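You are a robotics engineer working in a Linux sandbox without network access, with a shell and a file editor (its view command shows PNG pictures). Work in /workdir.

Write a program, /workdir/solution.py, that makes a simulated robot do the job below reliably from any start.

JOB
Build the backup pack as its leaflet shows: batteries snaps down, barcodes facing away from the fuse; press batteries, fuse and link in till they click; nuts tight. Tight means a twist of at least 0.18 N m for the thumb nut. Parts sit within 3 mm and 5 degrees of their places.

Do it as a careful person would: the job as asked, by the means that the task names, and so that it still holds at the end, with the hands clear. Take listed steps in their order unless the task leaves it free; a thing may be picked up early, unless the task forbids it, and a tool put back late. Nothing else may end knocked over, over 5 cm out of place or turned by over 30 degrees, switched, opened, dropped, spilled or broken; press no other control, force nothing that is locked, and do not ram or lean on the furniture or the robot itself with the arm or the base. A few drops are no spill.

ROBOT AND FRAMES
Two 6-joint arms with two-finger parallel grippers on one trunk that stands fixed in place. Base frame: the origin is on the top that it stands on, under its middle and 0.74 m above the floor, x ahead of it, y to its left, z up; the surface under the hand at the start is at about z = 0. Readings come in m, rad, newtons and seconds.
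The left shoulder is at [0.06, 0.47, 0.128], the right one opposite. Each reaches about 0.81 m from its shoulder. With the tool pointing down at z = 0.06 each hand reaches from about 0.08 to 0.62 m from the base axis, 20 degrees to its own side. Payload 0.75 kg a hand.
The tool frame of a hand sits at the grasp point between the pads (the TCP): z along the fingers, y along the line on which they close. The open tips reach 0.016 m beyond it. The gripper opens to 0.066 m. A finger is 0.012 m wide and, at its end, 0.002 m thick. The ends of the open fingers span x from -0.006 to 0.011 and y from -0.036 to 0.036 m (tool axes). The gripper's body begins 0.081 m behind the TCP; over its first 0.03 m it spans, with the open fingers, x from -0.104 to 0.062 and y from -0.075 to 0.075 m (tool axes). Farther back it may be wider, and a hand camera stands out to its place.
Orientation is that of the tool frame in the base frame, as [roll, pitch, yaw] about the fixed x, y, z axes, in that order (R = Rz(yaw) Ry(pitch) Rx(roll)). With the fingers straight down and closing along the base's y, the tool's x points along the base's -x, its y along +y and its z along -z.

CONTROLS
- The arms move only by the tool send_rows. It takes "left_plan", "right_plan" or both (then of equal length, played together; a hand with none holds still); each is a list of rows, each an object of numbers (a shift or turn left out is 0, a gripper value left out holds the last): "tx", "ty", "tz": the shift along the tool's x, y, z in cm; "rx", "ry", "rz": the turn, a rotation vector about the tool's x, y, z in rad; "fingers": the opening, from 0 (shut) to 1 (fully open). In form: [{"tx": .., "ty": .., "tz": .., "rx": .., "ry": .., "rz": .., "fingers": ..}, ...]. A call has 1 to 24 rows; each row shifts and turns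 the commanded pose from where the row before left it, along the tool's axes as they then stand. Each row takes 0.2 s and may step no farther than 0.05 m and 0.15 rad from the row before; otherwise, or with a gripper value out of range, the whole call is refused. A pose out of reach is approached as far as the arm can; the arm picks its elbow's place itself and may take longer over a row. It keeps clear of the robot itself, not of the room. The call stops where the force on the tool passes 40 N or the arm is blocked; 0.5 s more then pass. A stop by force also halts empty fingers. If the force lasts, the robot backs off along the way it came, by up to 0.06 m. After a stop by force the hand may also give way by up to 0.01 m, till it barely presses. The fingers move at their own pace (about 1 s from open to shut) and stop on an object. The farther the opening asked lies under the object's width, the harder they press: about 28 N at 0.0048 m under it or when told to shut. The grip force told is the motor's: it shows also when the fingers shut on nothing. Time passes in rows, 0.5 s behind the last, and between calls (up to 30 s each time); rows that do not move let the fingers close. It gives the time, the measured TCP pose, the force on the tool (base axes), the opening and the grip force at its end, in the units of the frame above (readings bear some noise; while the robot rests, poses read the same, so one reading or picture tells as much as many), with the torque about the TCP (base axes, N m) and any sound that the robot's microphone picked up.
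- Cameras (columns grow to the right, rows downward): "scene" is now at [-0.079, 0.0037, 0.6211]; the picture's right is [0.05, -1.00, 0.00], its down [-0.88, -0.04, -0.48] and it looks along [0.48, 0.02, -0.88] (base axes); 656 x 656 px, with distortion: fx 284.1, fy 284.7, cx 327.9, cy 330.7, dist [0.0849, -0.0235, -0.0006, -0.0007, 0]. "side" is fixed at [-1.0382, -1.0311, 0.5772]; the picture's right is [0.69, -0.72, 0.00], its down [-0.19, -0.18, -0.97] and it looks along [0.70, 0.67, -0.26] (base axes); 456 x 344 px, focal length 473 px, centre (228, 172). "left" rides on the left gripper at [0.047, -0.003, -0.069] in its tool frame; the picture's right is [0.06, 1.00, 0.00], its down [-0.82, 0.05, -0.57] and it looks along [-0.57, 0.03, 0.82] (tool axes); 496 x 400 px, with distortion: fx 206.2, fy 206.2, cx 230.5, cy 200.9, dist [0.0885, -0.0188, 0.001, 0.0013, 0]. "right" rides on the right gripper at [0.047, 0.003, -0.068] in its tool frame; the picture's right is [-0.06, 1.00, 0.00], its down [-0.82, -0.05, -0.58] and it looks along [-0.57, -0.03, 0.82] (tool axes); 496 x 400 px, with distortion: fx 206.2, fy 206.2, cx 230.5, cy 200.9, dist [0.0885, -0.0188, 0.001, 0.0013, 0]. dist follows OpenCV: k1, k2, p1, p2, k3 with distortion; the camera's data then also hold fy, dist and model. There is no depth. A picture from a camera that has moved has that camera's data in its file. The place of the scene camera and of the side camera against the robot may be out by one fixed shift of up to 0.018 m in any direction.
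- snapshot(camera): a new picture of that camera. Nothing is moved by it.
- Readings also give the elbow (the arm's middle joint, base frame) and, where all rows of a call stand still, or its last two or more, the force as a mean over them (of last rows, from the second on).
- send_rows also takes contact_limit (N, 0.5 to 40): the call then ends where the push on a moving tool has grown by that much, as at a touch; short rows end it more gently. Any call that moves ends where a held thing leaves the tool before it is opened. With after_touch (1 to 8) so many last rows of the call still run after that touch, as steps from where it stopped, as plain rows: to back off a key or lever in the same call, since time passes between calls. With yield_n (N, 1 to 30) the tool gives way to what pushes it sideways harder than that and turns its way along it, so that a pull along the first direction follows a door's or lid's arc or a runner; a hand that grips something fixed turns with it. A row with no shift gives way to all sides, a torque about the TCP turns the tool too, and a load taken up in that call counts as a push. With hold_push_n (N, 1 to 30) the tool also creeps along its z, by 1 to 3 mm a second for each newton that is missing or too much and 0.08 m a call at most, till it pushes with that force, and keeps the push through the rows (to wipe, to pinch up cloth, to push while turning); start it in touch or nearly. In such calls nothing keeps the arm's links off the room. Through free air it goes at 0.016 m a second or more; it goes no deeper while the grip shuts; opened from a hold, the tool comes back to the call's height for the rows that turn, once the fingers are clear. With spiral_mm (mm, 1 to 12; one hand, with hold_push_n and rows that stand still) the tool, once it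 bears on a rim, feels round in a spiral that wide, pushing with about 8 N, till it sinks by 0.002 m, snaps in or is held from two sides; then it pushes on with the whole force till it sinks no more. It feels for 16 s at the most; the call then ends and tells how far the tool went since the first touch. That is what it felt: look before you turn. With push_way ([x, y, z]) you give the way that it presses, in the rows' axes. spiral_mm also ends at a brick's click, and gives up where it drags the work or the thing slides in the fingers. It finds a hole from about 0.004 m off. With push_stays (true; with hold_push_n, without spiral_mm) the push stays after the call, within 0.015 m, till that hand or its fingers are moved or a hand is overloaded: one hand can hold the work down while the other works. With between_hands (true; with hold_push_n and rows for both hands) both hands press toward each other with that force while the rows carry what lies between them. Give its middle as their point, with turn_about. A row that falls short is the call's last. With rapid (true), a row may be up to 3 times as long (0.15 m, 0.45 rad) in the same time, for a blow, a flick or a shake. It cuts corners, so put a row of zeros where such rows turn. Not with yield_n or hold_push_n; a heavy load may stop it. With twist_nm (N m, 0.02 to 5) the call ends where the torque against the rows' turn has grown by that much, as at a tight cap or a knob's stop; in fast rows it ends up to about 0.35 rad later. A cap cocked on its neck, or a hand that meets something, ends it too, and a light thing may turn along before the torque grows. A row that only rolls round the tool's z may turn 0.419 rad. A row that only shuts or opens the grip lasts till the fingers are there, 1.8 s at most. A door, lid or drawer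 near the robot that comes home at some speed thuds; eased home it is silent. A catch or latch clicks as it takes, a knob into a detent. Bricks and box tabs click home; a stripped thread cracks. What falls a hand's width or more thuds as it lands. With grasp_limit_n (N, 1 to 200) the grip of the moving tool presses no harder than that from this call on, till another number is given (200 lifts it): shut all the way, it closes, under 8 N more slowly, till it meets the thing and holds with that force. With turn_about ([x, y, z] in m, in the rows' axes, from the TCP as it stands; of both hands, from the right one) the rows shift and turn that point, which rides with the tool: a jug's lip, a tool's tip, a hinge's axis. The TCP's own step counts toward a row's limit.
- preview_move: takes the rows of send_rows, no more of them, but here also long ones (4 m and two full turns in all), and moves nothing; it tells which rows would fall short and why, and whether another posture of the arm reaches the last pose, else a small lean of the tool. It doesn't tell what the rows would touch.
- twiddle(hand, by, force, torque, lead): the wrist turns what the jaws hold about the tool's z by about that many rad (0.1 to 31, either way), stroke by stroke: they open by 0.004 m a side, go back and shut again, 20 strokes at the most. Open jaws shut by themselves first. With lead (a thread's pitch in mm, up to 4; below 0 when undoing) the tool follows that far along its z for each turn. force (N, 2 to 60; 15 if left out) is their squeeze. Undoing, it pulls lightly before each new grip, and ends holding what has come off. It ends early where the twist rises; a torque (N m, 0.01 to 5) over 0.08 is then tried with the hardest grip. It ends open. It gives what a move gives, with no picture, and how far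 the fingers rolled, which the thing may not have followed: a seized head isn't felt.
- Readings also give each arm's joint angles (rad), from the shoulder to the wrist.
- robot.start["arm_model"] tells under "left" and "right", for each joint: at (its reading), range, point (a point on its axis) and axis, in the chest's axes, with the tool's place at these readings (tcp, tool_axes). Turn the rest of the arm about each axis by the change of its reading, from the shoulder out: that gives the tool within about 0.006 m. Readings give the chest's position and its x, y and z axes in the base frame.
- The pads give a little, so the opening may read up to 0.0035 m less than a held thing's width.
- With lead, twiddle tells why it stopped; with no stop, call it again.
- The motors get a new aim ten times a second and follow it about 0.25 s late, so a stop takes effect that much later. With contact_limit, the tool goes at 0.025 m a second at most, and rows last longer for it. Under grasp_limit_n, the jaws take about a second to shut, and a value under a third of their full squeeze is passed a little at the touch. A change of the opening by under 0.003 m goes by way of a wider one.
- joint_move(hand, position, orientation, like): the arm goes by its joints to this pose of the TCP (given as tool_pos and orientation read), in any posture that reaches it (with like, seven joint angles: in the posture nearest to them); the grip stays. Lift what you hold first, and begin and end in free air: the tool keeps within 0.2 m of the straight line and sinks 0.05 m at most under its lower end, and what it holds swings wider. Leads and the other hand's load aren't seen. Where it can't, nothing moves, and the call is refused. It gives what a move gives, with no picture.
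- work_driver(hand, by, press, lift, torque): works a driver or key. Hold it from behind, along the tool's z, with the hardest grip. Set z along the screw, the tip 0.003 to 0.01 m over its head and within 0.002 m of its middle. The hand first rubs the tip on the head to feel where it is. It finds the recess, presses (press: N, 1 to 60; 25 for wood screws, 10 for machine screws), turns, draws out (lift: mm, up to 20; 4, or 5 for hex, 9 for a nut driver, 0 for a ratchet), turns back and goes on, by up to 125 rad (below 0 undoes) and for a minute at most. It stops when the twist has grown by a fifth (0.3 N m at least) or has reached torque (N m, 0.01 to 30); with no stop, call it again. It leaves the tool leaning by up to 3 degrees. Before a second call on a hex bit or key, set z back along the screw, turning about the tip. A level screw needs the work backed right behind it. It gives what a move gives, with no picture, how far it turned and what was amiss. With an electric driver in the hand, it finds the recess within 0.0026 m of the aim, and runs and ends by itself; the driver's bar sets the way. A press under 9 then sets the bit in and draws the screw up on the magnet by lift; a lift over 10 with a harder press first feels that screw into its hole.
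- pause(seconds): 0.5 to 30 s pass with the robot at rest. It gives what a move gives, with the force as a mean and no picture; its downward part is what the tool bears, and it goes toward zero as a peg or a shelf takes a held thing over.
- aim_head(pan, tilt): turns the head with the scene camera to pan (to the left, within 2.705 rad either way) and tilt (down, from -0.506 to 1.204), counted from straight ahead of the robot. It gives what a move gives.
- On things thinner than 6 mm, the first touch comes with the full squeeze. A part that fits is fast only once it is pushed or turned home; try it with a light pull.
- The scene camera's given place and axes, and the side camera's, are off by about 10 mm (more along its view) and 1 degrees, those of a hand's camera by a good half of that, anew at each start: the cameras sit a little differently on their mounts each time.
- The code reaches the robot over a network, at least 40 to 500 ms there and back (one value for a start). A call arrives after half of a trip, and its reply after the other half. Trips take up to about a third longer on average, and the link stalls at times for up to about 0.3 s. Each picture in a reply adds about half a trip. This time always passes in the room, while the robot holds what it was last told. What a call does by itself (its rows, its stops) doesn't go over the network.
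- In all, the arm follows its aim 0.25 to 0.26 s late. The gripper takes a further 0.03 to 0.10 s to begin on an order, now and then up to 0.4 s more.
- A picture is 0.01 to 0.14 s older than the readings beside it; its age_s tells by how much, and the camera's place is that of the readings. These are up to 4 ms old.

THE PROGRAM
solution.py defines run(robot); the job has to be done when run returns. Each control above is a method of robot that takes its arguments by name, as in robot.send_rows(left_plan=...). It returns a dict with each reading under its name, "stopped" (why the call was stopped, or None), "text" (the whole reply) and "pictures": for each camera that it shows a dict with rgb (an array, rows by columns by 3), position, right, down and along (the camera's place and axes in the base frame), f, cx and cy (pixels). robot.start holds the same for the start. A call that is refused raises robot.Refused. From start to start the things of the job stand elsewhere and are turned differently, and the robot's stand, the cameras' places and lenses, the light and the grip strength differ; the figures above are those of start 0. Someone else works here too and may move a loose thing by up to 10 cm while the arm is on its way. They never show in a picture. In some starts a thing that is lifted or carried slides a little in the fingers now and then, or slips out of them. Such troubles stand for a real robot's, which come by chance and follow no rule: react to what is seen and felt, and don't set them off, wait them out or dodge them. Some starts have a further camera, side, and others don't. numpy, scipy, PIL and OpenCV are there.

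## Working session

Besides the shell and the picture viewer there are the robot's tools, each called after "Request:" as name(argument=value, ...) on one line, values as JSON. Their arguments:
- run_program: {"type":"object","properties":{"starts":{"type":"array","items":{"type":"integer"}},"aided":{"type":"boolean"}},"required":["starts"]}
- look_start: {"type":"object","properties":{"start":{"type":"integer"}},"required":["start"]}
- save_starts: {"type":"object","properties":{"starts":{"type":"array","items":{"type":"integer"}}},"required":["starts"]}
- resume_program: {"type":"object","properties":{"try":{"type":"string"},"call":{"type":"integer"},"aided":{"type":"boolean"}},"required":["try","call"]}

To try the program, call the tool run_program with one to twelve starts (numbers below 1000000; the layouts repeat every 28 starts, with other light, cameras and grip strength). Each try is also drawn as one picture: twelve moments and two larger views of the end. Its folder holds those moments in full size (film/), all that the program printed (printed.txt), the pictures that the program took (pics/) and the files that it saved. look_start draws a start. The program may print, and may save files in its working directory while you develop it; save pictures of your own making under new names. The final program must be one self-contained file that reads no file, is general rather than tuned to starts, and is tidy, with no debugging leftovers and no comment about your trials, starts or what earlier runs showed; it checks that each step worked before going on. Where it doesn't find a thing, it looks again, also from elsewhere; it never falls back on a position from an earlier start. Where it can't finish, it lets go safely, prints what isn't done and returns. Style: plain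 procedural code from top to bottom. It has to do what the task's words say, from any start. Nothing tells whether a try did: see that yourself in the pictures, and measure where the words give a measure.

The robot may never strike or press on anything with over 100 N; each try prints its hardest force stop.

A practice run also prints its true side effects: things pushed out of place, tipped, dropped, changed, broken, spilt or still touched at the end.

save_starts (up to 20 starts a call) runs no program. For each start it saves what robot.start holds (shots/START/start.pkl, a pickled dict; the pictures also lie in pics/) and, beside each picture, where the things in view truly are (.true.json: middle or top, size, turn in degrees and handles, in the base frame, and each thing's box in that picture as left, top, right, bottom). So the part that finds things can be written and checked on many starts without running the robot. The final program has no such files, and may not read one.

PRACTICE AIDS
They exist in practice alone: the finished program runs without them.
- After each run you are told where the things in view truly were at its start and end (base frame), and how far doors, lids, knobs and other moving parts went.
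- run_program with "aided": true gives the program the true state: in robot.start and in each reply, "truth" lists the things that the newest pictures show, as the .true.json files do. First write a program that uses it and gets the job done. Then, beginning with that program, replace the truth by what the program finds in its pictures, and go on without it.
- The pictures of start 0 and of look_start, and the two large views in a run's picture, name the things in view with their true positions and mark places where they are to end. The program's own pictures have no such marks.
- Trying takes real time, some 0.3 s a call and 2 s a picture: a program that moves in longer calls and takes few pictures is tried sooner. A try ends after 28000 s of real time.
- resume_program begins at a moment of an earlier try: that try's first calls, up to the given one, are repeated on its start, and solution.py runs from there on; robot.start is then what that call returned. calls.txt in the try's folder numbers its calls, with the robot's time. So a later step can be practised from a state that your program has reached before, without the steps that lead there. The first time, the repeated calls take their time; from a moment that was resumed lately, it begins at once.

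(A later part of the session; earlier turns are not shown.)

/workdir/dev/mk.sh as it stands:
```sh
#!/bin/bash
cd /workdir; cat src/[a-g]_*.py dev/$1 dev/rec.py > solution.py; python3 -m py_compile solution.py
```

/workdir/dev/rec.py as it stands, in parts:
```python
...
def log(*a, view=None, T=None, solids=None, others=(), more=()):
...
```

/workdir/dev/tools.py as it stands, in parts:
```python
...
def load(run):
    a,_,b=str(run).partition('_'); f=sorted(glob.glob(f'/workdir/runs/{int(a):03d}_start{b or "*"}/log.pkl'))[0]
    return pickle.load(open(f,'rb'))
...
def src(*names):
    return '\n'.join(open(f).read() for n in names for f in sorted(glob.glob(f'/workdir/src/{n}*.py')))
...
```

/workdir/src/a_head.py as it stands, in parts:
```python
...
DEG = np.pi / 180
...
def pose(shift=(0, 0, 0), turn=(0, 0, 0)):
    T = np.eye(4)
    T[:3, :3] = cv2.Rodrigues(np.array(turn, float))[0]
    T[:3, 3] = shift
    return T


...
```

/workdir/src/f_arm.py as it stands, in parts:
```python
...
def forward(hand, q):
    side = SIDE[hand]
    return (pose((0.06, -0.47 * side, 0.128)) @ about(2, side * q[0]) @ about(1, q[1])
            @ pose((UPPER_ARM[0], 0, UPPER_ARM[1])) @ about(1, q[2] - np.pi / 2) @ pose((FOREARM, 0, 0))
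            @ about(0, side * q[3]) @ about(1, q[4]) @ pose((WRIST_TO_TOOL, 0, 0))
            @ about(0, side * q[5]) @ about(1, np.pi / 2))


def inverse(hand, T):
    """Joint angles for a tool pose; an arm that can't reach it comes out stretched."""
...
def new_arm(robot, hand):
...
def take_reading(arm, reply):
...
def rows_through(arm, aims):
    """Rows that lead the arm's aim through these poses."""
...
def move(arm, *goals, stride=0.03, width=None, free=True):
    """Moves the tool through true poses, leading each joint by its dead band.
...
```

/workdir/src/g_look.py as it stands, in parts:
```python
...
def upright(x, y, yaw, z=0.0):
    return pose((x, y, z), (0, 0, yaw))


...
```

```bash
cd /workdir && cat runs/006_start4/printed.txt | cut -c1-260; ls runs/006_start4 runs/006_start4/pics | head -80; cat dev/tools.py dev/mont.py
```

```text
   6    8.9  calib 0.981
   7   10.7  hover err [-1.32  1.4   4.7  -0.89 -0.23  0.16] F [-0.6 -0.1  1.1] w 42.1 band [ 3.09  3.87  4.76 -7.06 -3.77  3.88  5.89  9.13  8.86  2.36  3.9   6.88]
   8   10.7 [001] sight battery board 0.812 346 [15.08  1.08 -3.3   3.1  -1.06  3.44]
   8   10.7  seen err [-3.72 11.97  4.39 -1.94  2.85  3.62] F [-0.6 -0.1  1.1] w 42.1 band [ 3.09  3.87  4.76 -7.06 -3.77  3.88  5.89  9.13  8.86  2.36  3.9   6.88]
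   9   12.1  hover err [-0.09 -0.51 -0.51  0.14  0.15  0.01] F [ 0.  -0.2  1. ] w 42.1 band [ 1.52  3.72  3.22 -3.82 -3.32  0.31  5.97  9.14  8.93  2.6   3.92  7.05]
  10   12.1 [002] sight battery board 0.82 347 [ 0.92 -0.78  0.29 -0.32 -0.36 -0.15]
  10   12.1  seen err [-0.53 -0.04 -0.06 -0.22 -0.18 -0.14] F [ 0.  -0.2  1. ] w 42.1 band [ 1.52  3.72  3.22 -3.82 -3.32  0.31  5.97  9.14  8.93  2.6   3.92  7.05]
  11   13.2  again err [-0.83 -0.05 -1.36  0.18 -0.24 -0.13] F [ 0.2 -1.7 -0.2] w 42.1 band [ 1.16  1.79  2.8  -5.32 -3.2   1.82  5.61  7.27  9.01  4.06  3.95  8.53]
  12   14.6  down err [-0.26  0.77 -0.16  0.06 -0.07 -0.25] F [-0.1 -0.2  0.6] w 42.1 band [ 1.16 -0.62  5.2  -5.99 -4.35  4.58  5.61  7.55  8.88  3.98  3.88  8.2 ]
  13   14.6 [003] sight battery board 0.749 287 [ 0.06 -0.05 -0.05 -0.07 -0.08 -0.12]
  13   14.6  seen err [-0.36  0.83 -0.18 -0.01 -0.14 -0.37] F [-0.1 -0.2  0.6] w 42.1 band [ 1.16 -0.62  5.2  -5.99 -4.35  4.58  5.61  7.55  8.88  3.98  3.88  8.2 ]
  14   16.2  shut err [-0.97  1.01  0.32 -0.18 -0.42 -0.31] F [-0.3  0.1  2.9] w 25.3 band [ 1.16 -0.62  5.2  -5.99 -4.35  4.58  5.61  7.55  8.88  3.98  3.88  8.2 ]
  15   16.2 [004] sight battery board 0.678 238 [ 0.18 -0.02  0.02 -0.03 -0.07 -0.08]
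  15   16.2  seen err [-1.04  1.18  0.38 -0.25 -0.46 -0.39] F [-0.3  0.1  2.9] w 25.3 band [ 1.16 -0.62  5.2  -5.99 -4.35  4.58  5.61  7.55  8.88  3.98  3.88  8.2 ]
  17   18.5 [005] held 0.729 51 [-0.73  1.52  0.03 -0.4   0.43  0.01]
  19   22.5  hover err [-2.87 -0.42 -1.17 -0.18 -0.02 -0.36] F [ 1.1 -1.5  0.4] w 25.3 band [ 2.65 10.73 -4.04 -7.41  5.7   4.53  2.9  10.65 15.16  4.05  8.27  7.95]
  20   22.5 [006] sight base 0.986 430 [ 8.13 -5.67 -1.34 -0.86 -0.03  0.9 ]
  20   22.5 [007] held 0.703 52 [-0.66  1.58 -0.03 -0.41  0.26  0.1 ]
  20   22.5  bat-socket [-6.95  6.81 53.15  0.71  0.19 -0.45]
  21   24.1  hover err [-2.38  1.15  3.81 -0.04 -0.16 -0.15] F [1.  0.2 0.5] w 25.3 band [ 0.53 10.07  6.14 -9.85 -3.38  4.33  4.1  11.02 13.18  4.19  6.53  7.96]
  22   24.1 [008] sight base 0.943 443 [-0.28 -0.16 -0.08 -0.11  0.12 -0.18]
  22   24.1 [009] held 0.729 51 [-0.62  1.56  0.   -0.41  0.2  -0.1 ]
  22   24.1  bat-socket [-1.18  2.7  21.47  0.22 -0.08  0.13]
  23   25.3  hover err [ 0.82  0.44  1.02 -0.04  0.01 -0.14] F [0.9 1.1 0.6] w 25.3 band [ 1.08  9.74  8.35 -9.77 -4.91  6.18  3.82 11.19 12.57  4.18  6.11  7.61]
  24   25.3 [010] sight base 0.966 401 [ 0.23  0.55  0.9   0.05 -0.14 -0.06]
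  24   25.3 [011] held 0.703 52 [-0.62  1.49 -0.05 -0.54  0.13  0.07]
  24   25.3  bat-socket [-0.6  -1.36 13.89 -0.13  0.05  0.37]
  25   26.5  hover err [ 0.1  -1.09 -1.9  -0.09 -0.24  0.44] F [-0.5  2.3 -1. ] w 25.3 band [  2.98   9.74   1.27 -11.92   0.7    3.59   5.23  11.19   6.59   2.04   1.37   5.04]
  26   26.5 [012] sight base 0.974 412 [-0.33 -0.8  -0.66 -0.15  0.13  0.12]
  26   26.5 [013] held 0.694 50 [-0.51  1.51 -0.09 -0.56  0.08  0.09]
  26   26.5  bat-socket [ 1.37  0.75 18.71  0.34 -0.06 -0.55]
  27   28.1  push 10 [ 1.32  1.07 10.92  0.18 -0.11 -0.08] [ 0.  -1.8  0.3] [0.03, 0.01, -0.06] [  7.86   1.71 -13.98 -17.19   5.66  -2.69]
  28   29.3  push 5 [ 1.38  0.99 10.12  0.08 -0.16  0.15] [ 0.2 -0.4  1.2] [0.08, -0.01, -0.01] [  1.91   8.85 -21.06 -15.18  15.88   0.02]
  29   30.6  push 0 [ 1.59  0.85  5.43  0.07 -0.22  0.03] [0.6 1.2 5.3] [0.1, 0.02, 0.04] [ -3.05  -3.05 -20.83 -15.11  15.34   8.36]
  30   32.0  push -5 [ 2.11  0.98  2.23  0.07 -0.45  0.03] [-0.3  2.   8.1] [0.12, 0.06, -0.04] [ -3.28  -6.65 -20.48 -15.03  14.58   3.02]
  31   33.6   > send_rows None ['heard: snap']
  31   33.6  push -10 [ 2.2   0.83 -0.85  0.07 -0.85  0.09] [ 0.5  1.7 13.5] [0.18, 0.06, -0.04] [ -3.06 -15.15 -11.64 -14.98   7.27  -0.79]
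  32   35.4  push -20 [ 2.96  0.74 -1.43  0.07 -1.31  0.04] [-1.3  5.4 19.4] [0.27, 0.16, -0.08] [ -2.91 -29.34 -18.25 -14.71  20.05   2.93]
  33   35.4 [014] sight base 0.944 354 [ 0.13 -0.06  0.06  0.32 -0.1  -0.19]
  33   35.4 [015] held 0.838 57 [ 0.38  0.08 -0.32 -0.38  1.86 -0.68]
  33   35.4  bat-socket [ 1.14  3.39 -2.12  1.53 -1.04 -0.53]
  34   37.8  push 10 [ 0.82  3.39 -2.32  1.54 -0.63 -0.42] [-0.6  4.  10.3]
  35   40.0  push 18 [ 0.91  3.3  -2.32  1.42 -0.75 -0.41] [-2.2  5.4 19.7]
  36   42.2  push 26 [  0.57   3.17 -16.42   1.42  -0.75  -0.41] [-2.1  8.8 23.3]
  37   43.1  after [  0.57   3.17 -16.42   1.42  -0.75  -0.41] [-2.2  8.6 23.7]
  38   43.1 [016] sight base 0.953 303 [-0.28 -0.06 -0.19  0.1  -0.07  0.03]
  38   43.1 [017] held 0.328 22 [ 1.01  0.28 -0.33 -0.2   1.55 -0.69]
  38   43.1  bat-socket [  0.94   3.59 -16.35   1.02  -0.5   -0.45]
  40   46.3  up err [ 3.41  0.45 31.11 -2.27  0.27  0.76] F [ 0.8  0.  -1. ] w 33.9 band [  7.81  47.5   36.74  -8.09 -33.31  -3.02   5.2   11.65   6.78   2.06   1.56   5.  ]
  41   46.3 [018] sight base 0.954 478 [ 0.19 -0.   -0.06 -0.29  0.19  0.23]
  43   50.9  hover err [ 1.04 -0.96 -1.6   0.76 -0.85  0.1 ] F [ 1.  -1.3 -0.5] w 42.3 band [ 27.26  25.67  36.48 -15.78 -46.25  25.49   5.76  11.03   6.8    2.28   1.92   5.8 ]
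  44   50.9 [019] sight battery board 0.87 410 [-12.65   7.53   1.35   1.25   0.8   -0.33]
  44   50.9  seen err [  6.28 -11.79   1.06   1.56   0.39  -0.24] F [ 1.  -1.3 -0.5] w 42.3 band [ 27.26  25.67  36.48 -15.78 -46.25  25.49   5.76  11.03   6.8    2.28   1.92   5.8 ]
  45   52.4  hover err [-2.02 -0.17  2.76 -0.55  0.34 -0.01] F [-1.2  0.3  0.3] w 42.3 band [ 22.02  36.33  33.12 -16.58 -49.16  21.46   5.54   3.6    6.93   1.55   1.2    5.64]
  46   52.4 [020] sight battery board 0.753 299 [-0.69  0.13 -0.16  0.19  0.04 -0.4 ]
  46   52.4  seen err [-1.76 -0.53  2.77 -0.51  0.53 -0.4 ] F [-1.2  0.3  0.3] w 42.3 band [ 22.02  36.33  33.12 -16.58 -49.16  21.46   5.54   3.6    6.93   1.55   1.2    5.64]
  47   53.6  again err [-0.3   0.62  1.07 -0.38  0.02 -0.11] F [ 1.5 -0.4  0.5] w 42.3 band [ 22.47  38.94  33.28 -18.42 -49.26  21.46   5.1    6.03   6.91   1.5    1.3    5.64]
  48   55.0  down err [-2.08 -0.04  1.17 -0.54 -0.1  -0.8 ] F [ 1.3 -0.2  1.5] w 42.3 band [ 22.29  50.67  28.49 -18.42 -51.05  31.77   5.09   4.82   7.13   1.5    1.2    2.1 ]
  49   55.0 [021] sight battery board 0.727 282 [ 0.65 -0.53  0.12 -0.17 -0.2  -0.23]
  49   55.0  seen err [-2.21  0.58  0.96 -0.74 -0.27 -1.03] F [ 1.3 -0.2  1.5] w 42.3 band [ 22.29  50.67  28.49 -18.42 -51.05  31.77   5.09   4.82   7.13   1.5    1.2    2.1 ]
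  50   56.8  shut err [-2.02  0.69  1.26 -0.51 -0.1  -1.03] F [-0.5  0.1  0.7] w 25.2 band [ 22.29  50.67  28.49 -18.42 -51.05  31.77   5.09   4.82   7.13   1.5    1.2    2.1 ]
  51   56.8 [022] sight battery board 0.698 254 [-0.1   0.31 -0.25  0.37  0.04  0.08]
  51   56.8  seen err [-2.14  0.57  1.31 -0.47  0.28 -0.94] F [-0.5  0.1  0.7] w 25.2 band [ 22.29  50.67  28.49 -18.42 -51.05  31.77   5.09   4.82   7.13   1.5    1.2    2.1 ]
  53   59.1 [023] held 0.718 51 [-0.14  0.55 -0.99 -0.85 -0.35 -0.61]
  55   63.5  hover err [-0.54  0.47  3.42 -0.72  0.16 -0.31] F [1.  0.1 0.5] w 25.2 band [ 10.57  39.4   37.84  -8.07 -35.36   2.15   5.29   3.6   15.29   2.04   4.6    3.58]
  56   63.5 [024] sight base 0.946 404 [11.72 -9.59 -0.4  -1.6  -0.65  0.63]
  56   63.5 [025] held 0.8 56 [ 1.38  0.2  -2.62 -1.03 -1.7  -0.39]
  56   63.5  bat-socket [-11.69   8.62  46.96   0.09   1.16  -0.07]
  57   65.1  hover err [-1.38  0.96  1.4  -0.53  0.07  0.1 ] F [0.4 1.  0.1] w 25.2 band [  8.05  42.59  35.97  -7.36 -30.68  -1.75   5.5    3.6   15.78   1.5    5.81   3.91]
  58   65.1 [026] sight base 0.96 479 [-0.41 -0.35  0.21  0.04 -0.06 -0.12]
  58   65.1 [027] held 0.986 69 [ 1.89  0.04 -2.97 -0.94 -2.16 -0.31]
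  58   65.1  bat-socket [-1.32  1.85 23.08 -0.58  0.68  0.13]
  59   66.2  hover err [ 0.25 -0.66  0.71  0.11  0.05 -0.2 ] F [ 1.1 -1.   0.6] w 25.2 band [  8.14  42.59  35.91  -6.93 -32.43   0.19   5.49   3.6   15.79   1.81   5.41   3.62]
  60   66.2 [028] sight base 0.958 479 [ 0.53 -0.33 -0.1   0.03 -0.09 -0.05]
  60   66.2 [029] held 0.971 67 [ 2.09  0.15 -3.29 -0.71 -2.26 -0.1 ]
  60   66.2  bat-socket [ 0.16  0.21 15.03 -0.17  0.2   0.47]
  61   67.4  hover err [ 0.25 -0.53  1.36 -0.16  0.   -0.34] F [ 0.  -1.8  0.8] w 25.2 band [  8.31  46.04  34.6   -6.89 -31.93   4.4    5.44   7.01  16.26   1.83   5.59   7.81]
  62   67.4 [030] sight base 0.986 492 [-0.53 -0.02  0.33 -0.01  0.1   0.01]
  62   67.4 [031] held 0.985 67 [ 2.15  0.29 -3.38 -0.47 -2.2   0.12]
  62   67.4  bat-socket [ 0.8  -0.06 14.22  0.07  0.28  0.55]
  63   68.8  push 10 [0.17 0.81 9.42 0.05 0.04 0.03] [-1.1 -2.3  0. ] [0.02, 0.04, 0.01] [ 12.52  54.96  17.19  -7.73 -26.51  11.77]
  64   70.0  push 5 [ 0.75  1.17  5.22  0.29 -0.36  0.23] [ 1.2 -0.7  1.4] [-0.02, -0.03, 0.0] [  3.06  36.54  22.15 -12.32 -33.61   3.  ]
  65   71.2  push 0 [ 0.92  1.41  1.72  0.28 -0.25  0.01] [-0.5  1.   4. ] [0.1, -0.01, 0.0] [  7.95  36.95  16.15 -13.81 -26.36  13.65]
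  66   72.4  push -5 [ 1.08  1.71  0.02  0.28 -0.36  0.  ] [-0.3  3.   8.9] [0.21, 0.09, 0.0] [  7.35  32.17  12.66 -13.62 -20.14   4.65]
  67   73.8  push -10 [ 1.45  1.55 -1.68  0.28 -0.48  0.11] [-1.   5.1 11.2] [0.28, 0.13, -0.05] [  2.31  27.89   8.29 -13.53 -13.35   6.47]
  68   75.5   > send_rows None ['heard: snap']
  68   75.5  push -20 [ 1.92  2.12 -6.28  0.28 -0.76  0.1 ] [-1.2  6.8 19.2] [0.32, 0.14, -0.03] [  6.59  18.5    5.15 -13.23  -5.93   4.45]
  69   75.5 [032] sight base 0.964 430 [ 0.52 -0.52  0.11 -0.18 -0.16 -0.08]
  69   75.5 [033] held 0.731 49 [ 2.84 -0.15 -2.62 -0.5  -2.57 -0.26]
  69   75.5  bat-socket [ 0.96  2.95 -5.49  0.09 -0.63 -0.2 ]
  70   77.9  push 10 [ 0.86  2.95 -5.6   0.09 -0.51 -0.2 ] [-1.1  4.6 11.9]
  71   80.1  push 18 [ 0.98  3.05 -5.69  0.09 -0.63 -0.2 ] [-1.9  5.6 17.5]
  72   82.3  push 26 [  0.77   3.67 -18.5    0.08  -0.46  -0.31] [-4.  11.7 24.6]
  73   83.3  after [  0.77   3.67 -18.5    0.08  -0.46  -0.31] [-3.1 11.6 24.3]
  74   83.3 [034] sight base 0.986 418 [-0.02  0.06 -0.   -0.11  0.06 -0.1 ]
  74   83.3 [035] held 0.246 16 [ 3.09  0.02 -2.6  -0.4  -2.59 -0.26]
  74   83.3  bat-socket [  0.78   3.83 -18.39   0.17  -0.42  -0.21]
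  76   86.5  up err [ 1.5   1.68 26.09 -1.34  0.22 -0.01] F [-0.1 -0.8 -1.5] w 34.0 band [  9.42  70.87  80.35  -3.94 -79.13   6.92   5.83   7.13  17.17   1.81   6.53   7.82]
  77   86.5 [036] sight base 0.86 447 [-0.71  1.24 -0.93  0.15  0.36  0.44]
  79   91.0  hover err [-4.61 -8.53 -2.52  1.   -0.05 -0.19] F [-0.3  1.1 -0.7] w 41.8 band [ 28.36  63.87  77.2  -17.71 -87.34  24.49  10.61   3.6    9.3    3.7    2.16  11.59]
  80   91.0 [037] sight battery board 0.86 312 [-8.96  3.61  2.28  0.79  0.16 -0.13]
  80   91.0  seen err [ -2.67 -17.2   -0.5    1.15   0.74  -0.33] F [-0.3  1.1 -0.7] w 41.8 band [ 28.36  63.87  77.2  -17.71 -87.34  24.49  10.61   3.6    9.3    3.7    2.16  11.59]
  81   92.5  hover err [ 0.32 -2.39  2.6  -0.21  0.46  0.03] F [-0.3 -0.3  0.2] w 41.8 band [ 27.12  78.93  75.12 -10.93 -94.31  19.81  10.7    3.6   11.01   4.16   1.7   11.91]
  82   92.5 [038] sight battery board 0.928 389 [ 0.51 -0.45  0.11 -0.2  -0.15 -0.28]
  82   92.5  seen err [ 0.16 -2.2   2.78 -0.36  0.26 -0.26] F [-0.3 -0.3  0.2] w 41.8 band [ 27.12  78.93  75.12 -10.93 -94.31  19.81  10.7    3.6   11.01   4.16   1.7   11.91]
  83   93.7  again err [-3.25  0.79  0.58 -0.37  0.03 -0.37] F [ 0.7 -1.9  0.7] w 41.8 band [ 19.5   82.47  72.87 -11.34 -93.24  15.65   3.24   7.06  12.19   4.09   1.2    7.85]
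  84   95.1  down err [-3.05 -2.11  1.28 -0.55 -0.09 -0.59] F [ 0.2 -1.   1. ] w 41.8 band [ 13.84  99.79  62.17 -15.68 -92.95  21.52   3.85   5.22  12.82   3.89   1.23   7.23]
  85   95.1 [039] sight battery board 0.905 370 [ 0.56 -0.17  0.01 -0.1  -0.12 -0.15]
  85   95.1  seen err [-3.14 -1.69  1.31 -0.67 -0.19 -0.74] F [ 0.2 -1.   1. ] w 41.8 band [ 13.84  99.79  62.17 -15.68 -92.95  21.52   3.85   5.22  12.82   3.89   1.23   7.23]
  86   96.5  shut err [-2.75 -1.28  2.11 -0.5  -0.07 -0.8 ] F [1.4 0.6 3.6] w 25.0 band [ 13.84  99.79  62.17 -15.68 -92.95  21.52   3.85   5.22  12.82   3.89   1.23   7.23]
  87   96.5 [040] sight battery board 0.864 319 [-0.07  0.    0.19 -0.11 -0.05 -0.01]
  87   96.5  seen err [-2.65 -1.4   2.33 -0.55 -0.18 -0.81] F [1.4 0.6 3.6] w 25.0 band [ 13.84  99.79  62.17 -15.68 -92.95  21.52   3.85   5.22  12.82   3.89   1.23   7.23]
  89   98.6 [041] held 0.696 55 [-2.85 -0.27  2.72 -0.16  1.35 -0.43]
  91  102.3  hover err [-0.45  1.81  4.1  -0.6   0.1  -0.21] F [ 0.6 -0.2 -0.1] w 25.0 band [ 10.7   64.73  78.86  -8.19 -75.83  10.74   3.94   3.6   11.38   2.37   1.2    7.29]
  92  102.3 [042] sight base 0.874 361 [ 7.38 -2.12 -2.4   0.66  0.17  0.31]
  92  102.3 [043] held 0.932 68 [ 0.2   0.52 -1.04  0.38 -0.81 -0.66]
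  92  102.3  bat-socket [-9.3   4.71 43.98 -2.93  0.96 -0.35]
  93  104.0  hover err [ 0.1  -1.91  0.61  0.07  0.14 -0.3 ] F [ 0.   0.  -0.2] w 25.0 band [ 10.24  69.2   74.08  -6.34 -75.93  13.5    3.97   3.6   12.3    2.73   1.2    7.1 ]
  94  104.0 [044] sight base 0.834 358 [ 0.8  -1.19  1.07 -0.46 -0.32 -0.18]
  94  104.0 [045] held 0.986 69 [ 1.46  0.44 -2.41  0.19 -2.27 -0.46]
  94  104.0  bat-socket [ 1.41  0.53 22.59 -1.14  0.04  0.68]
  95  105.2  hover err [-0.55 -0.    0.56 -0.33 -0.1  -0.11] F [ 0.  -0.8  0.2] w 25.0 band [  9.99  71.51  71.62  -7.22 -72.72  14.64   4.01   3.6   12.86   2.53   1.93   6.92]
  96  105.2 [046] sight base 0.884 349 [ 0.09 -0.17  0.28 -0.24 -0.18 -0.07]
  96  105.2 [047] held 0.971 68 [ 1.6   0.33 -2.62 -0.1  -2.37 -0.43]
  96  105.2  bat-socket [-0.17  0.68 15.29  0.25  0.22  0.22]
  97  106.4  hover err [ 0.34 -0.26  0.89 -0.31 -0.    0.18] F [ 0.8 -0.1 -0.4] w 25.0 band [ 11.37  75.06  69.8   -7.2  -70.    13.46   5.38   7.12  13.51   2.51   2.91   5.75]
  98  106.4 [048] sight base 0.903 362 [ 0.11 -0.03  0.01 -0.12  0.08  0.  ]
  98  106.4 [049] held 0.986 69 [ 1.54  0.25 -2.56 -0.23 -2.23 -0.48]
  98  106.4  bat-socket [-0.14 -0.29 15.17  0.26  0.12 -0.23]
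  99  107.8  push 10 [ 0.84  0.64  8.27  0.1  -0.17 -0.06] [ 0.1 -0.8  0.7] [0.0, -0.04, -0.02] [ 16.35  70.58  58.54 -11.75 -74.95  13.28]
 100  108.7  push 5 [0.33 1.53 4.77 0.1  0.06 0.06] [0.4 0.7 2.1] [0.09, 0.02, -0.02] [  8.94  70.44  53.23 -11.5  -65.51   7.05]
 101  109.9  push 0 [0.3  1.63 1.07 0.1  0.13 0.18] [0.1 1.3 4.2] [0.13, 0.01, -0.02] [  3.38  69.49  49.96 -11.41 -60.18   8.57]
 102  111.1  push -5 [ 0.64  1.57 -2.13  0.11  0.07  0.18] [ 0.   3.7 10. ] [0.3, 0.12, -0.04] [  3.57  67.29  46.89 -11.25 -55.9   14.1 ]
 103  112.5   > send_rows None ['heard: snap']
 103  112.5  push -10 [ 0.83  1.81 -5.13  0.22  0.13  0.17] [ 0.1  4.9 11.2] [0.23, 0.11, -0.05] [  4.18  65.78  41.98 -13.23 -48.42  15.1 ]
 104  114.1  push -20 [ 0.93  2.61 -9.53  0.32  0.06 -0.06] [-1.4  9.8 19.3] [0.36, 0.15, -0.06] [  3.42  56.99  35.42 -14.67 -34.4    9.94]
 105  114.1 [050] sight base 0.894 271 [-0.1  -0.11 -0.08  0.13  0.07 -0.05]
 105  114.1 [051] held 0.429 30 [ 1.34  0.23 -2.55 -0.11 -1.62 -0.52]
 105  114.1  bat-socket [ 0.85  3.03 -9.61  0.81  0.11 -0.04]
 106  116.5  push 10 [ 0.71  3.05 -9.71  0.81  0.17 -0.04] [0.8 5.9 9. ]
 107  118.7  push 18 [ 0.73  3.15 -9.91  0.81  0.17 -0.04] [-0.9  9.1 18.6]
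 108  120.9  push 26 [  0.6    2.78 -18.51   0.81   0.11  -0.1 ] [-2.9 13.3 26.8]
 109  121.8  after [  0.6    2.78 -18.51   0.81   0.11  -0.1 ] [-4.  14.3 26.9]
 110  121.8 [052] sight base 0.911 267 [-0.07 -0.29 -0.13  0.04  0.02 -0.03]
 110  121.8 [053] held 0.224 15 [ 2.27  0.27 -2.56 -0.06 -2.13 -0.55]
 110  121.8  bat-socket [  0.64   3.54 -18.41   0.26   0.14  -0.1 ]
 112  125.2  up err [ 4.28  3.23 20.85 -0.97  0.39  0.35] F [ 0.  -0.4 -0.9] w 34.3 band [  17.63   90.19  116.67   -1.47 -114.93   13.72    5.41    7.2    14.56    2.48    3.91    5.75]
 113  125.2 [054] sight base 0.796 382 [-0.32  1.61 -0.79  0.11  0.42  0.35]
runs/006_start4:
calls.txt
film
film.png
log.pkl
pics
printed.txt
solution.py
v001.jpg
v002.jpg
v003.jpg
v004.jpg
v005.jpg
v006.jpg
v007.jpg
v008.jpg
v009.jpg
v010.jpg
v011.jpg
v012.jpg
v013.jpg
v014.jpg
v015.jpg
v016.jpg
v017.jpg
v018.jpg
v019.jpg
v020.jpg
v021.jpg
v022.jpg
v023.jpg
v024.jpg
v025.jpg
v026.jpg
v027.jpg
v028.jpg
v029.jpg
v030.jpg
v031.jpg
v032.jpg
v033.jpg
v034.jpg
v035.jpg
v036.jpg
v037.jpg
v038.jpg
v039.jpg
v040.jpg
v041.jpg
v042.jpg
v043.jpg
v044.jpg
v045.jpg
v046.jpg
v047.jpg
v048.jpg
v049.jpg
v050.jpg
v051.jpg
v052.jpg
v053.jpg
v054.jpg

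runs/006_start4/pics:
000_left.json
000_left.png
000_right.json
000_right.png
000_scene.json
000_scene.png
000_side.json
000_side.png
005_left.json
005_left.png
007_left.json
007_left.png
009_left.json
009_left.png
012_left.json
012_left.png
import pickle,numpy as np,cv2,glob,sys
sys.path.insert(0,'/workdir/dev')
from mont import mont
from scipy.spatial.transform import Rotation as Rot
np.set_printoptions(precision=4,suppress=True,linewidth=200)
def load(run):
    a,_,b=str(run).partition('_'); f=sorted(glob.glob(f'/workdir/runs/{int(a):03d}_start{b or "*"}/log.pkl'))[0]
    return pickle.load(open(f,'rb'))
def unpack(p):
    p=dict(p); p['rgb']=cv2.imdecode(p.pop('png'),1); return p
def views(run):
    """(tag, hand, picture, last reading, note)"""
    L=load(run); out=[]; last=L[0][2]; note={}
    for n,kw,r in L[1:]:
        if n=='note': note=kw
        elif n=='snapshot':
            c=kw['camera']; out.append((note.get('tag'),c,unpack(r['pictures'][c]),last,note))
        elif 'left_tool_pos' in r: last=r
    return out
def bgr(p,g=1.0):
    i=p['rgb'][:,:,::-1].copy()
    return (255*(i/255.)**g).astype(np.uint8)
def src(*names):
    return '\n'.join(open(f).read() for n in names for f in sorted(glob.glob(f'/workdir/src/{n}*.py')))
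def draw(G,view,items,s=2,gam=0.7,rot=True,crop=None):
    """items: (T, marks, colour)"""
    i=np.clip(view['rgb'][:,:,::-1]*0.5,0,1)**gam*255
    i[view['hidden']>0]*=[1,0.8,0.8]
    i=cv2.resize(i.astype(np.uint8),None,fx=s,fy=s,interpolation=cv2.INTER_CUBIC)
    for T,m,c in items:
        if len(m['points'])==0: continue
        px=G['project'](view,G['carry'](T,m['points']))
        for u,v in (px+0.5)*s-0.5: cv2.circle(i,(int(round(u*8)),int(round(v*8))),6,c,-1,cv2.LINE_AA,3)
    if crop is not None: i=i[int(crop[1]*s):int(crop[3]*s),int(crop[0]*s):int(crop[2]*s)]
    return cv2.rotate(i,cv2.ROTATE_180) if rot else i
import cv2,numpy as np,sys,glob,os
def mont(ims,out,cols=3,names=None):
    H=max(i.shape[0] for i in ims);W=max(i.shape[1] for i in ims)
    rows=(len(ims)+cols-1)//cols
    M=np.zeros((rows*H,cols*W,3),np.uint8)
    for k,i in enumerate(ims):
        i=i.copy()
        if i.ndim==2: i=cv2.cvtColor(i,cv2.COLOR_GRAY2BGR)
        if names: cv2.putText(i,str(names[k]),(3,14),0,0.5,(0,255,255),1)
        M[k//cols*H:k//cols*H+i.shape[0],k%cols*W:k%cols*W+i.shape[1]]=i
    cv2.imwrite(out,M)
if __name__=='__main__':
    out=sys.argv[1];cols=int(sys.argv[2]);fs=sys.argv[3:]
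    ims=[cv2.imread(f) for f in fs]
    if os.environ.get('ROT'): ims=[cv2.rotate(i,cv2.ROTATE_180) for i in ims]
    mont(ims,out,cols,[os.path.basename(f) for f in fs])
```

View /workdir/start0/pics/000_scene.png

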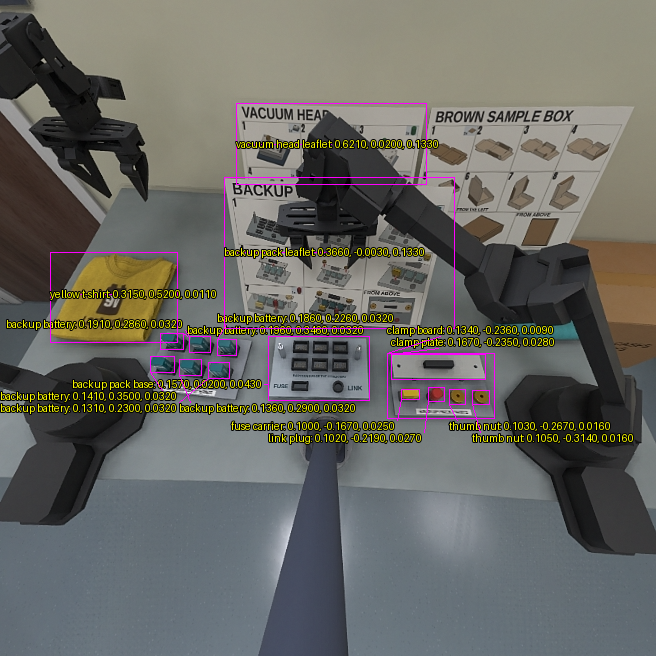

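```bash
cd /workdir && python3 dev/mont.py tmp/m.png 2 runs/006_start4/v00{2,3,5}.jpg runs/006_start4/v0{12,13,15}.jpg
```

```text
(no output)
```

View /workdir/tmp/m.png

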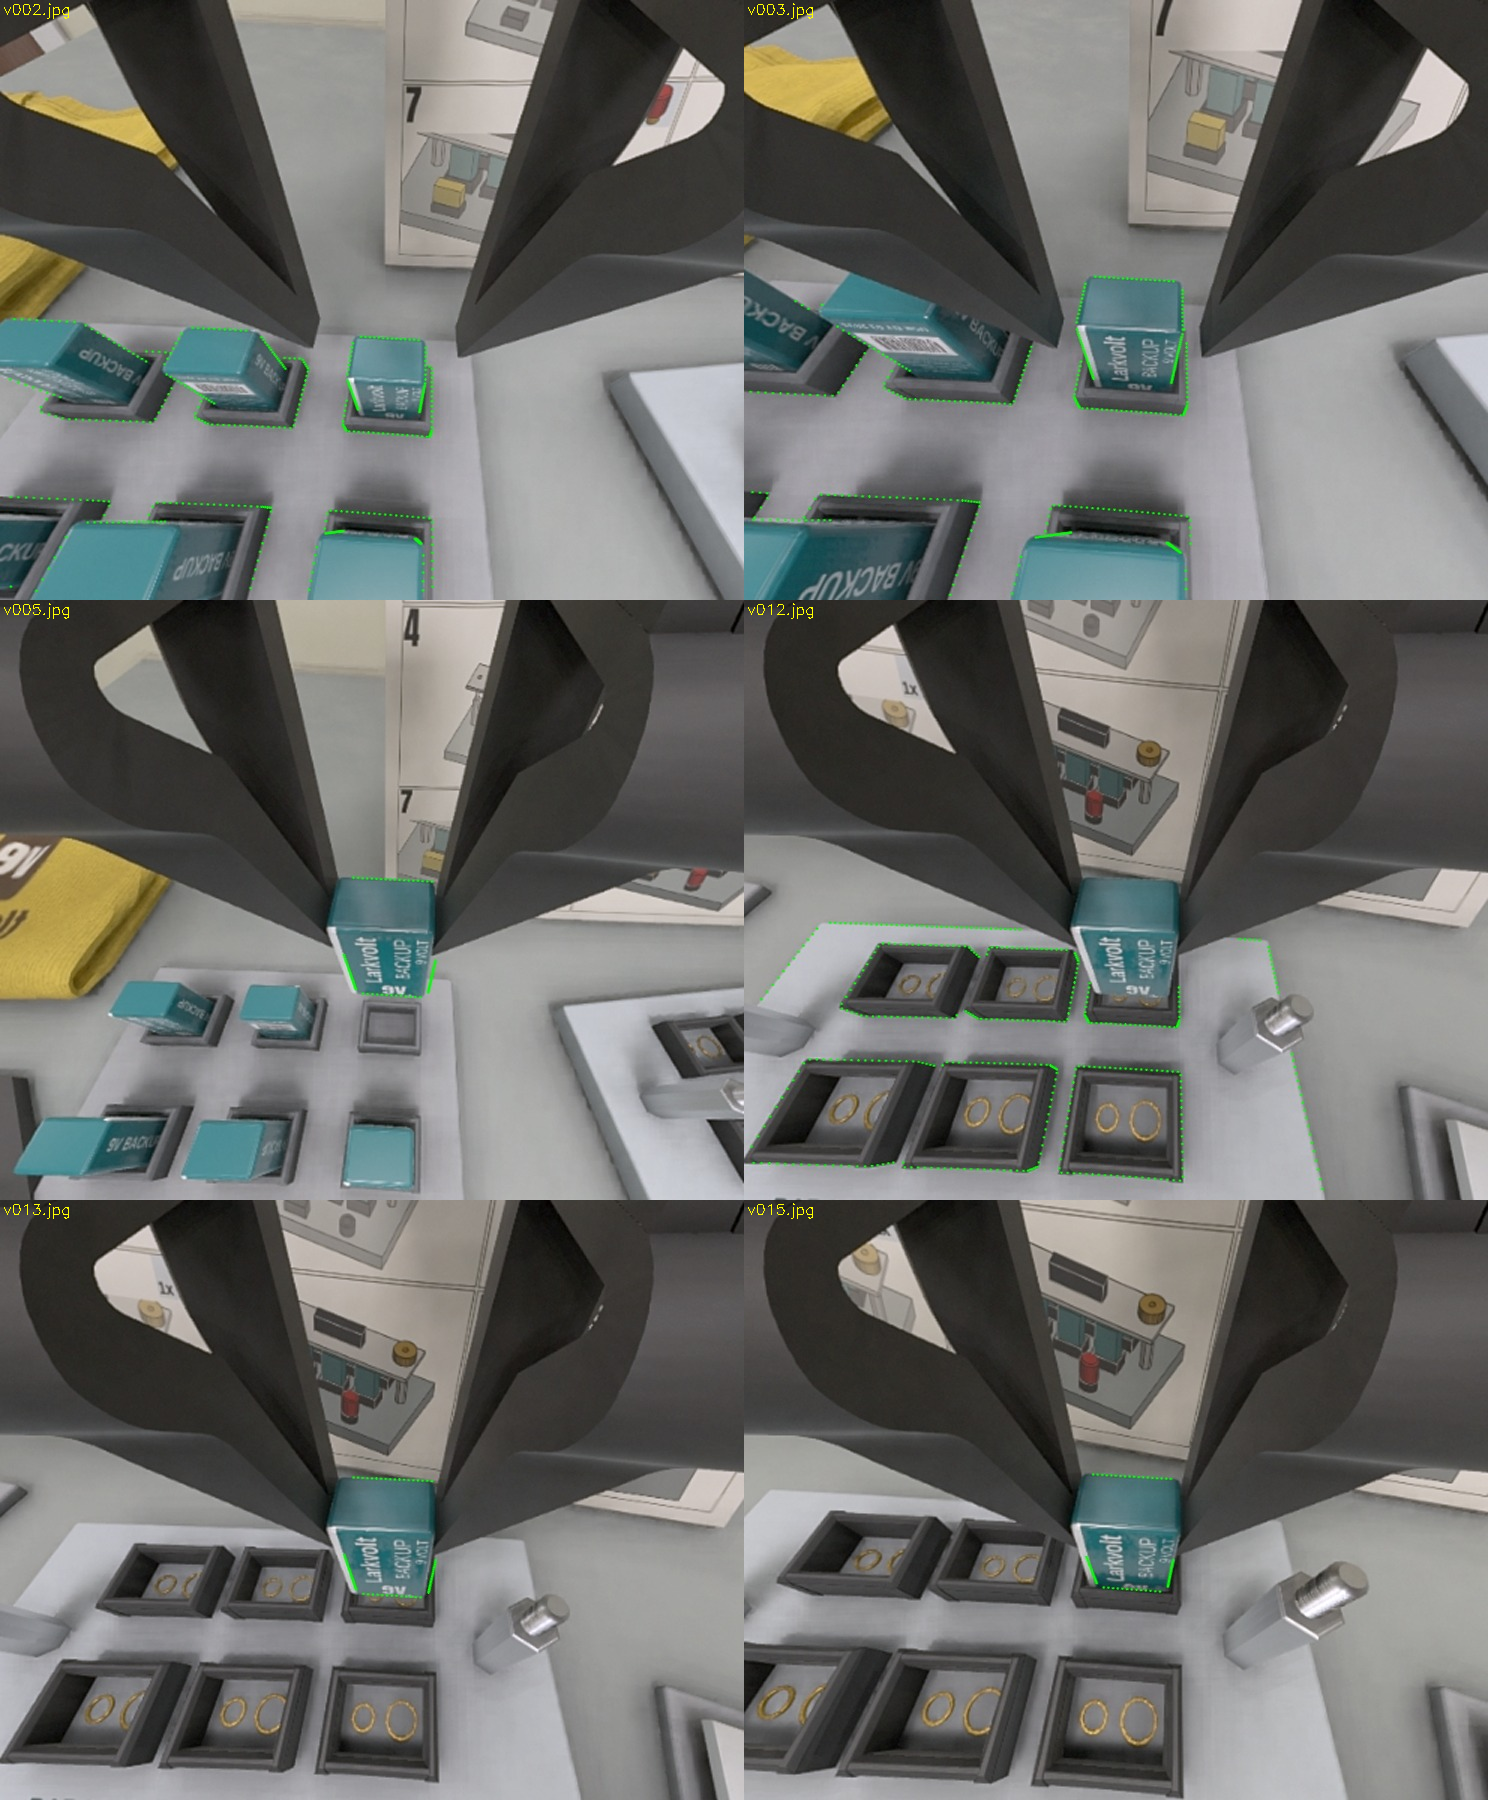

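```bash
cd /workdir && cat > dev/k2.py <<'EOF'
import json,sys; sys.path.insert(0,'dev')
from tools import *
exec(src('a','b','c','f'))
np.set_printoptions(precision=3,suppress=True,linewidth=200)
j=json.load(open(glob.glob('shots/0/pics/*scene.true.json')[0])); print(json.dumps(j)[:1500])
EOF
python3 dev/k2.py; cat runs/006_start4/calls.txt | head -5; python3 - <<'EOF'
import sys; sys.path.insert(0,'/workdir/dev')
from tools import *
exec(src('a','b','c','f'))
np.set_printoptions(precision=1,suppress=True,linewidth=200)
L=load('6_4')
def rd(r,h):
    T=pose(r[h+'_tool_pos']); T[:3,:3]=Rotation.from_euler('xyz',r[h+'_orientation']).as_matrix(); return T
aim=rd(L[0][2],'left'); q0=inverse('left',aim); n=0
for name,kw,r in L[1:]:
    if name=='note': continue
    n+=1
    if name=='send_rows' and 'left_plan' in kw:
        for row in kw['left_plan']:
            aim=aim@pose([row.get(k,0)/100 for k in('tx','ty','tz')],[row.get(k,0) for k in('rx','ry','rz')])
        q=inverse('left',rd(r,'left'))
        print(n,'dq',(q-q0)*1000,'err',(q-inverse('left',aim))*1000); q0=q
    if n>32: break
print(r['text'])
EOF
```

```text
{"time_s": 0.0, "things": [{"name": "backup pack base", "centre": [0.157, 0.02, 0.043], "size": [0.21, 0.14, 0.085], "yaw": -89.0, "tilt": 0, "foot_top_z": [0.0, 0.085], "box": [268, 336, 369, 400]}, {"name": "clamp plate", "centre": [0.167, -0.235, 0.028], "size": [0.192, 0.054, 0.023], "yaw": -88.0, "tilt": 0, "foot_top_z": [0.016, 0.039], "box": [391, 354, 485, 379]}, {"name": "backup battery", "centre": [0.196, 0.346, 0.032], "size": [0.026, 0.017, 0.048], "yaw": -94.0, "tilt": 0, "foot_top_z": [0.008, 0.057], "box": [160, 333, 183, 349]}, {"name": "backup battery", "centre": [0.191, 0.286, 0.032], "size": [0.026, 0.017, 0.048], "yaw": 86.0, "tilt": 0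, "foot_top_z": [0.008, 0.057], "box": [189, 336, 210, 352]}, {"name": "backup battery", "centre": [0.186, 0.226, 0.032], "size": [0.026, 0.017, 0.048], "yaw": -94.0, "tilt": 0, "foot_top_z": [0.008, 0.057], "box": [217, 339, 236, 355]}, {"name": "backup battery", "centre": [0.141, 0.35, 0.032], "size": [0.026, 0.017, 0.048], "yaw": 86.0, "tilt": 0, "foot_top_z": [0.008, 0.057], "box": [150, 356, 174, 372]}, {"name": "backup battery", "centre": [0.136, 0.29, 0.032], "size": [0.026, 0.017, 0.048], "yaw": -94.0, "tilt": 0, "foot_top_z": [0.008, 0.057], "box": [179, 359, 201, 375]}, {"name": "backup battery", "centre": [0.131, 0.23, 0.032], "size": [0.026, 0.017, 0.048], "yaw": -94.0, "tilt": 0, "foot_top_z": [0.008, 0.057], "box": [208, 362, 229, 378]}, {"name": "thumb nut", "centre": [0.103, -0.267, 0.016], "size": [0.027, 0.0
1 4.0 s send_rows
2 6.0 s send_rows
3 7.4 s send_rows
4 7.5 s snapshot
5 8.9 s send_rows
2 dq [  52.6 -186.3  675.4    4.  -512.4   53.5] err [-4.1  6.  -8.7 -2.7  5.2 -6.2]
3 dq [ 2.5 -4.4  7.1 -0.2 -9.1  2.5] err [-1.6  1.6 -1.6 -2.9 -3.9 -3.7]
5 dq [-0.1  1.4 -0.6  4.7  4.5 -1.1] err [-1.8  3.  -2.2  1.8  0.7 -4.8]
7 dq [ 342.2  114.5   56.5  -18.6 -153.6  380.6] err [-2.8 -5.2 -4.1 -4.8  0.1 -3. ]
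9 dq [  51.1   37.1   55.8  -33.7 -144.3  131.8] err [-4.6 -5.4 -5.9 -0.8  0.7 -7.2]
11 dq [-2.2 -6.1  1.7  2.  -2.6 -3.4] err [ 6.8  9.  -6.6 -9.4  0.9 10.4]
12 dq [  -0.8   68.9   63.4   -1.6 -129.2    7. ] err [-0.4 -8.4 -3.4 -2.1 -0.6 -3.3]
14 dq [ 1.9  2.  -0.1 -7.5 -0.8  5.5] err [ 1.5 -6.4 -3.5 -9.6 -1.4  2.2]
16 dq [  -1.6 -152.  -195.5   17.9  346.5  -33.2] err [  6.5   5.1  14.4 -11.   -6.1   9.8]
18 dq [  180.7   827.7 -1122.7     2.4   317.6   350.5] err [ -0.1  -0.2  11.5 -11.5  -2.9  -4.1]
19 dq [-10.    0.5  81.7   0.1 -89.1   1.7] err [  5.5  19.4 -19.3  -7.6  14.   -3.3]
21 dq [  4.6  36.   44.4   9.4 -82.8  15.7] err [ -3.9  -1.   -4.3 -14.3   0.7  -3.7]
23 dq [  5.    8.3   7.3   3.8 -13.4   4.7] err [ -2.2  -1.8  -2.1 -13.9  -0.2   0.2]
25 dq [  0.6   5.1 -22.5  -6.7  18.  -12.7] err [ 6.9 14.2  6.6 -9.9  0.3  8.6]
27 dq [ -1.9   4.5  18.3   2.8 -23.6   6.2] err [  7.9   1.7 -14.  -17.2   5.7  -2.7]
28 dq [-0.7 -0.1  2.9  1.9 -3.7  3. ] err [  1.9   8.8 -21.1 -15.2  15.9   0. ]
29 dq [  0.3   3.5   9.8   0.  -14.3  -1.5] err [ -3.1  -3.  -20.8 -15.1  15.3   8.4]
30 dq [ -0.2   0.8   9.5   0.  -14.3  -0. ] err [ -3.3  -6.7 -20.5 -15.   14.6   3. ]
31 dq [  0.2  -3.9  17.6  -0.  -20.7   1.5] err [ -3.1 -15.2 -11.6 -15.    7.3  -0.8]
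32 dq [  0.2  -4.2   9.8   0.1 -13.6  -0.8] err [ -2.9 -29.3 -18.3 -14.7  20.    2.9]
taken
```

```bash
cd /workdir && cat > dev/x4.py <<'EOF'

HAND = np.array([[0, -1, 0, 0], [-1, 0, 0, 0.0025], [0, 0, -1, 0], [0, 0, 0, 1.0]])
def run(robot):
    rng=np.random.default_rng(1)
    L,R=new_arm(robot,'left'),new_arm(robot,'right')
    move(R,upright(0.28,-0.3,-90*DEG,0.2)@HAND)
    for arm,P in((R,upright(0.16,-0.25,-90*DEG,0.12)@HAND),(L,upright(0.17,0.02,-90*DEG,0.14)@HAND)):
        move(arm,pose((0,0,0.03))@P)
        log('before',(arm['joints']-inverse(arm['hand'],arm['aim']))*1000)
        r=robot.joint_move(hand=arm['hand'],position=P[:3,3].tolist(),orientation=Rotation.from_matrix(P[:3,:3]).as_euler('xyz').tolist())
        take_reading(arm,r); arm['aim']=P.copy()
        log('joint_move',(arm['joints']-inverse(arm['hand'],arm['aim']))*1000)
    q0={a['hand']:inverse(a['hand'],a['aim']) for a in (L,R)}
    profiles={'a':[1,1],'b':[.33,.67,1,1],'c':[.45,.75,.92,1],'d':[.3,.55,.74,.87,.95,1]}
    for k in range(48):
        name='abcd'[k%4]; plans={}; before={}
        for arm in(L,R):
            h=arm['hand']; a=inverse(h,arm['aim']); before[h]=arm['joints']
            b=q0[h]+rng.uniform(-1,1,6)*[.025,.04,.05,.025,.03,.03]
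            plans[h+'_plan']=rows_through(arm,[forward(h,a+t*(b-a)) for t in profiles[name]])
        n=max(map(len,plans.values()))
        for p in plans.values(): p+=[{}]*(n-len(p))
        r=robot.send_rows(**plans)
        for arm in(L,R):
            take_reading(arm,r); h=arm['hand']
            log(name,h,'dq',(arm['joints']-before[h])*1000,'err',(arm['joints']-inverse(h,arm['aim']))*1000)
        if k%8<4 and k<24:
            before={a['hand']:a['joints'] for a in(L,R)}
            r=robot.pause(seconds=1.0)
            for arm in(L,R):
                take_reading(arm,r); log('creep',arm['hand'],(arm['joints']-before[arm['hand']])*1000)
EOF
bash dev/mk.sh x4.py
```

```text
(no output)
```

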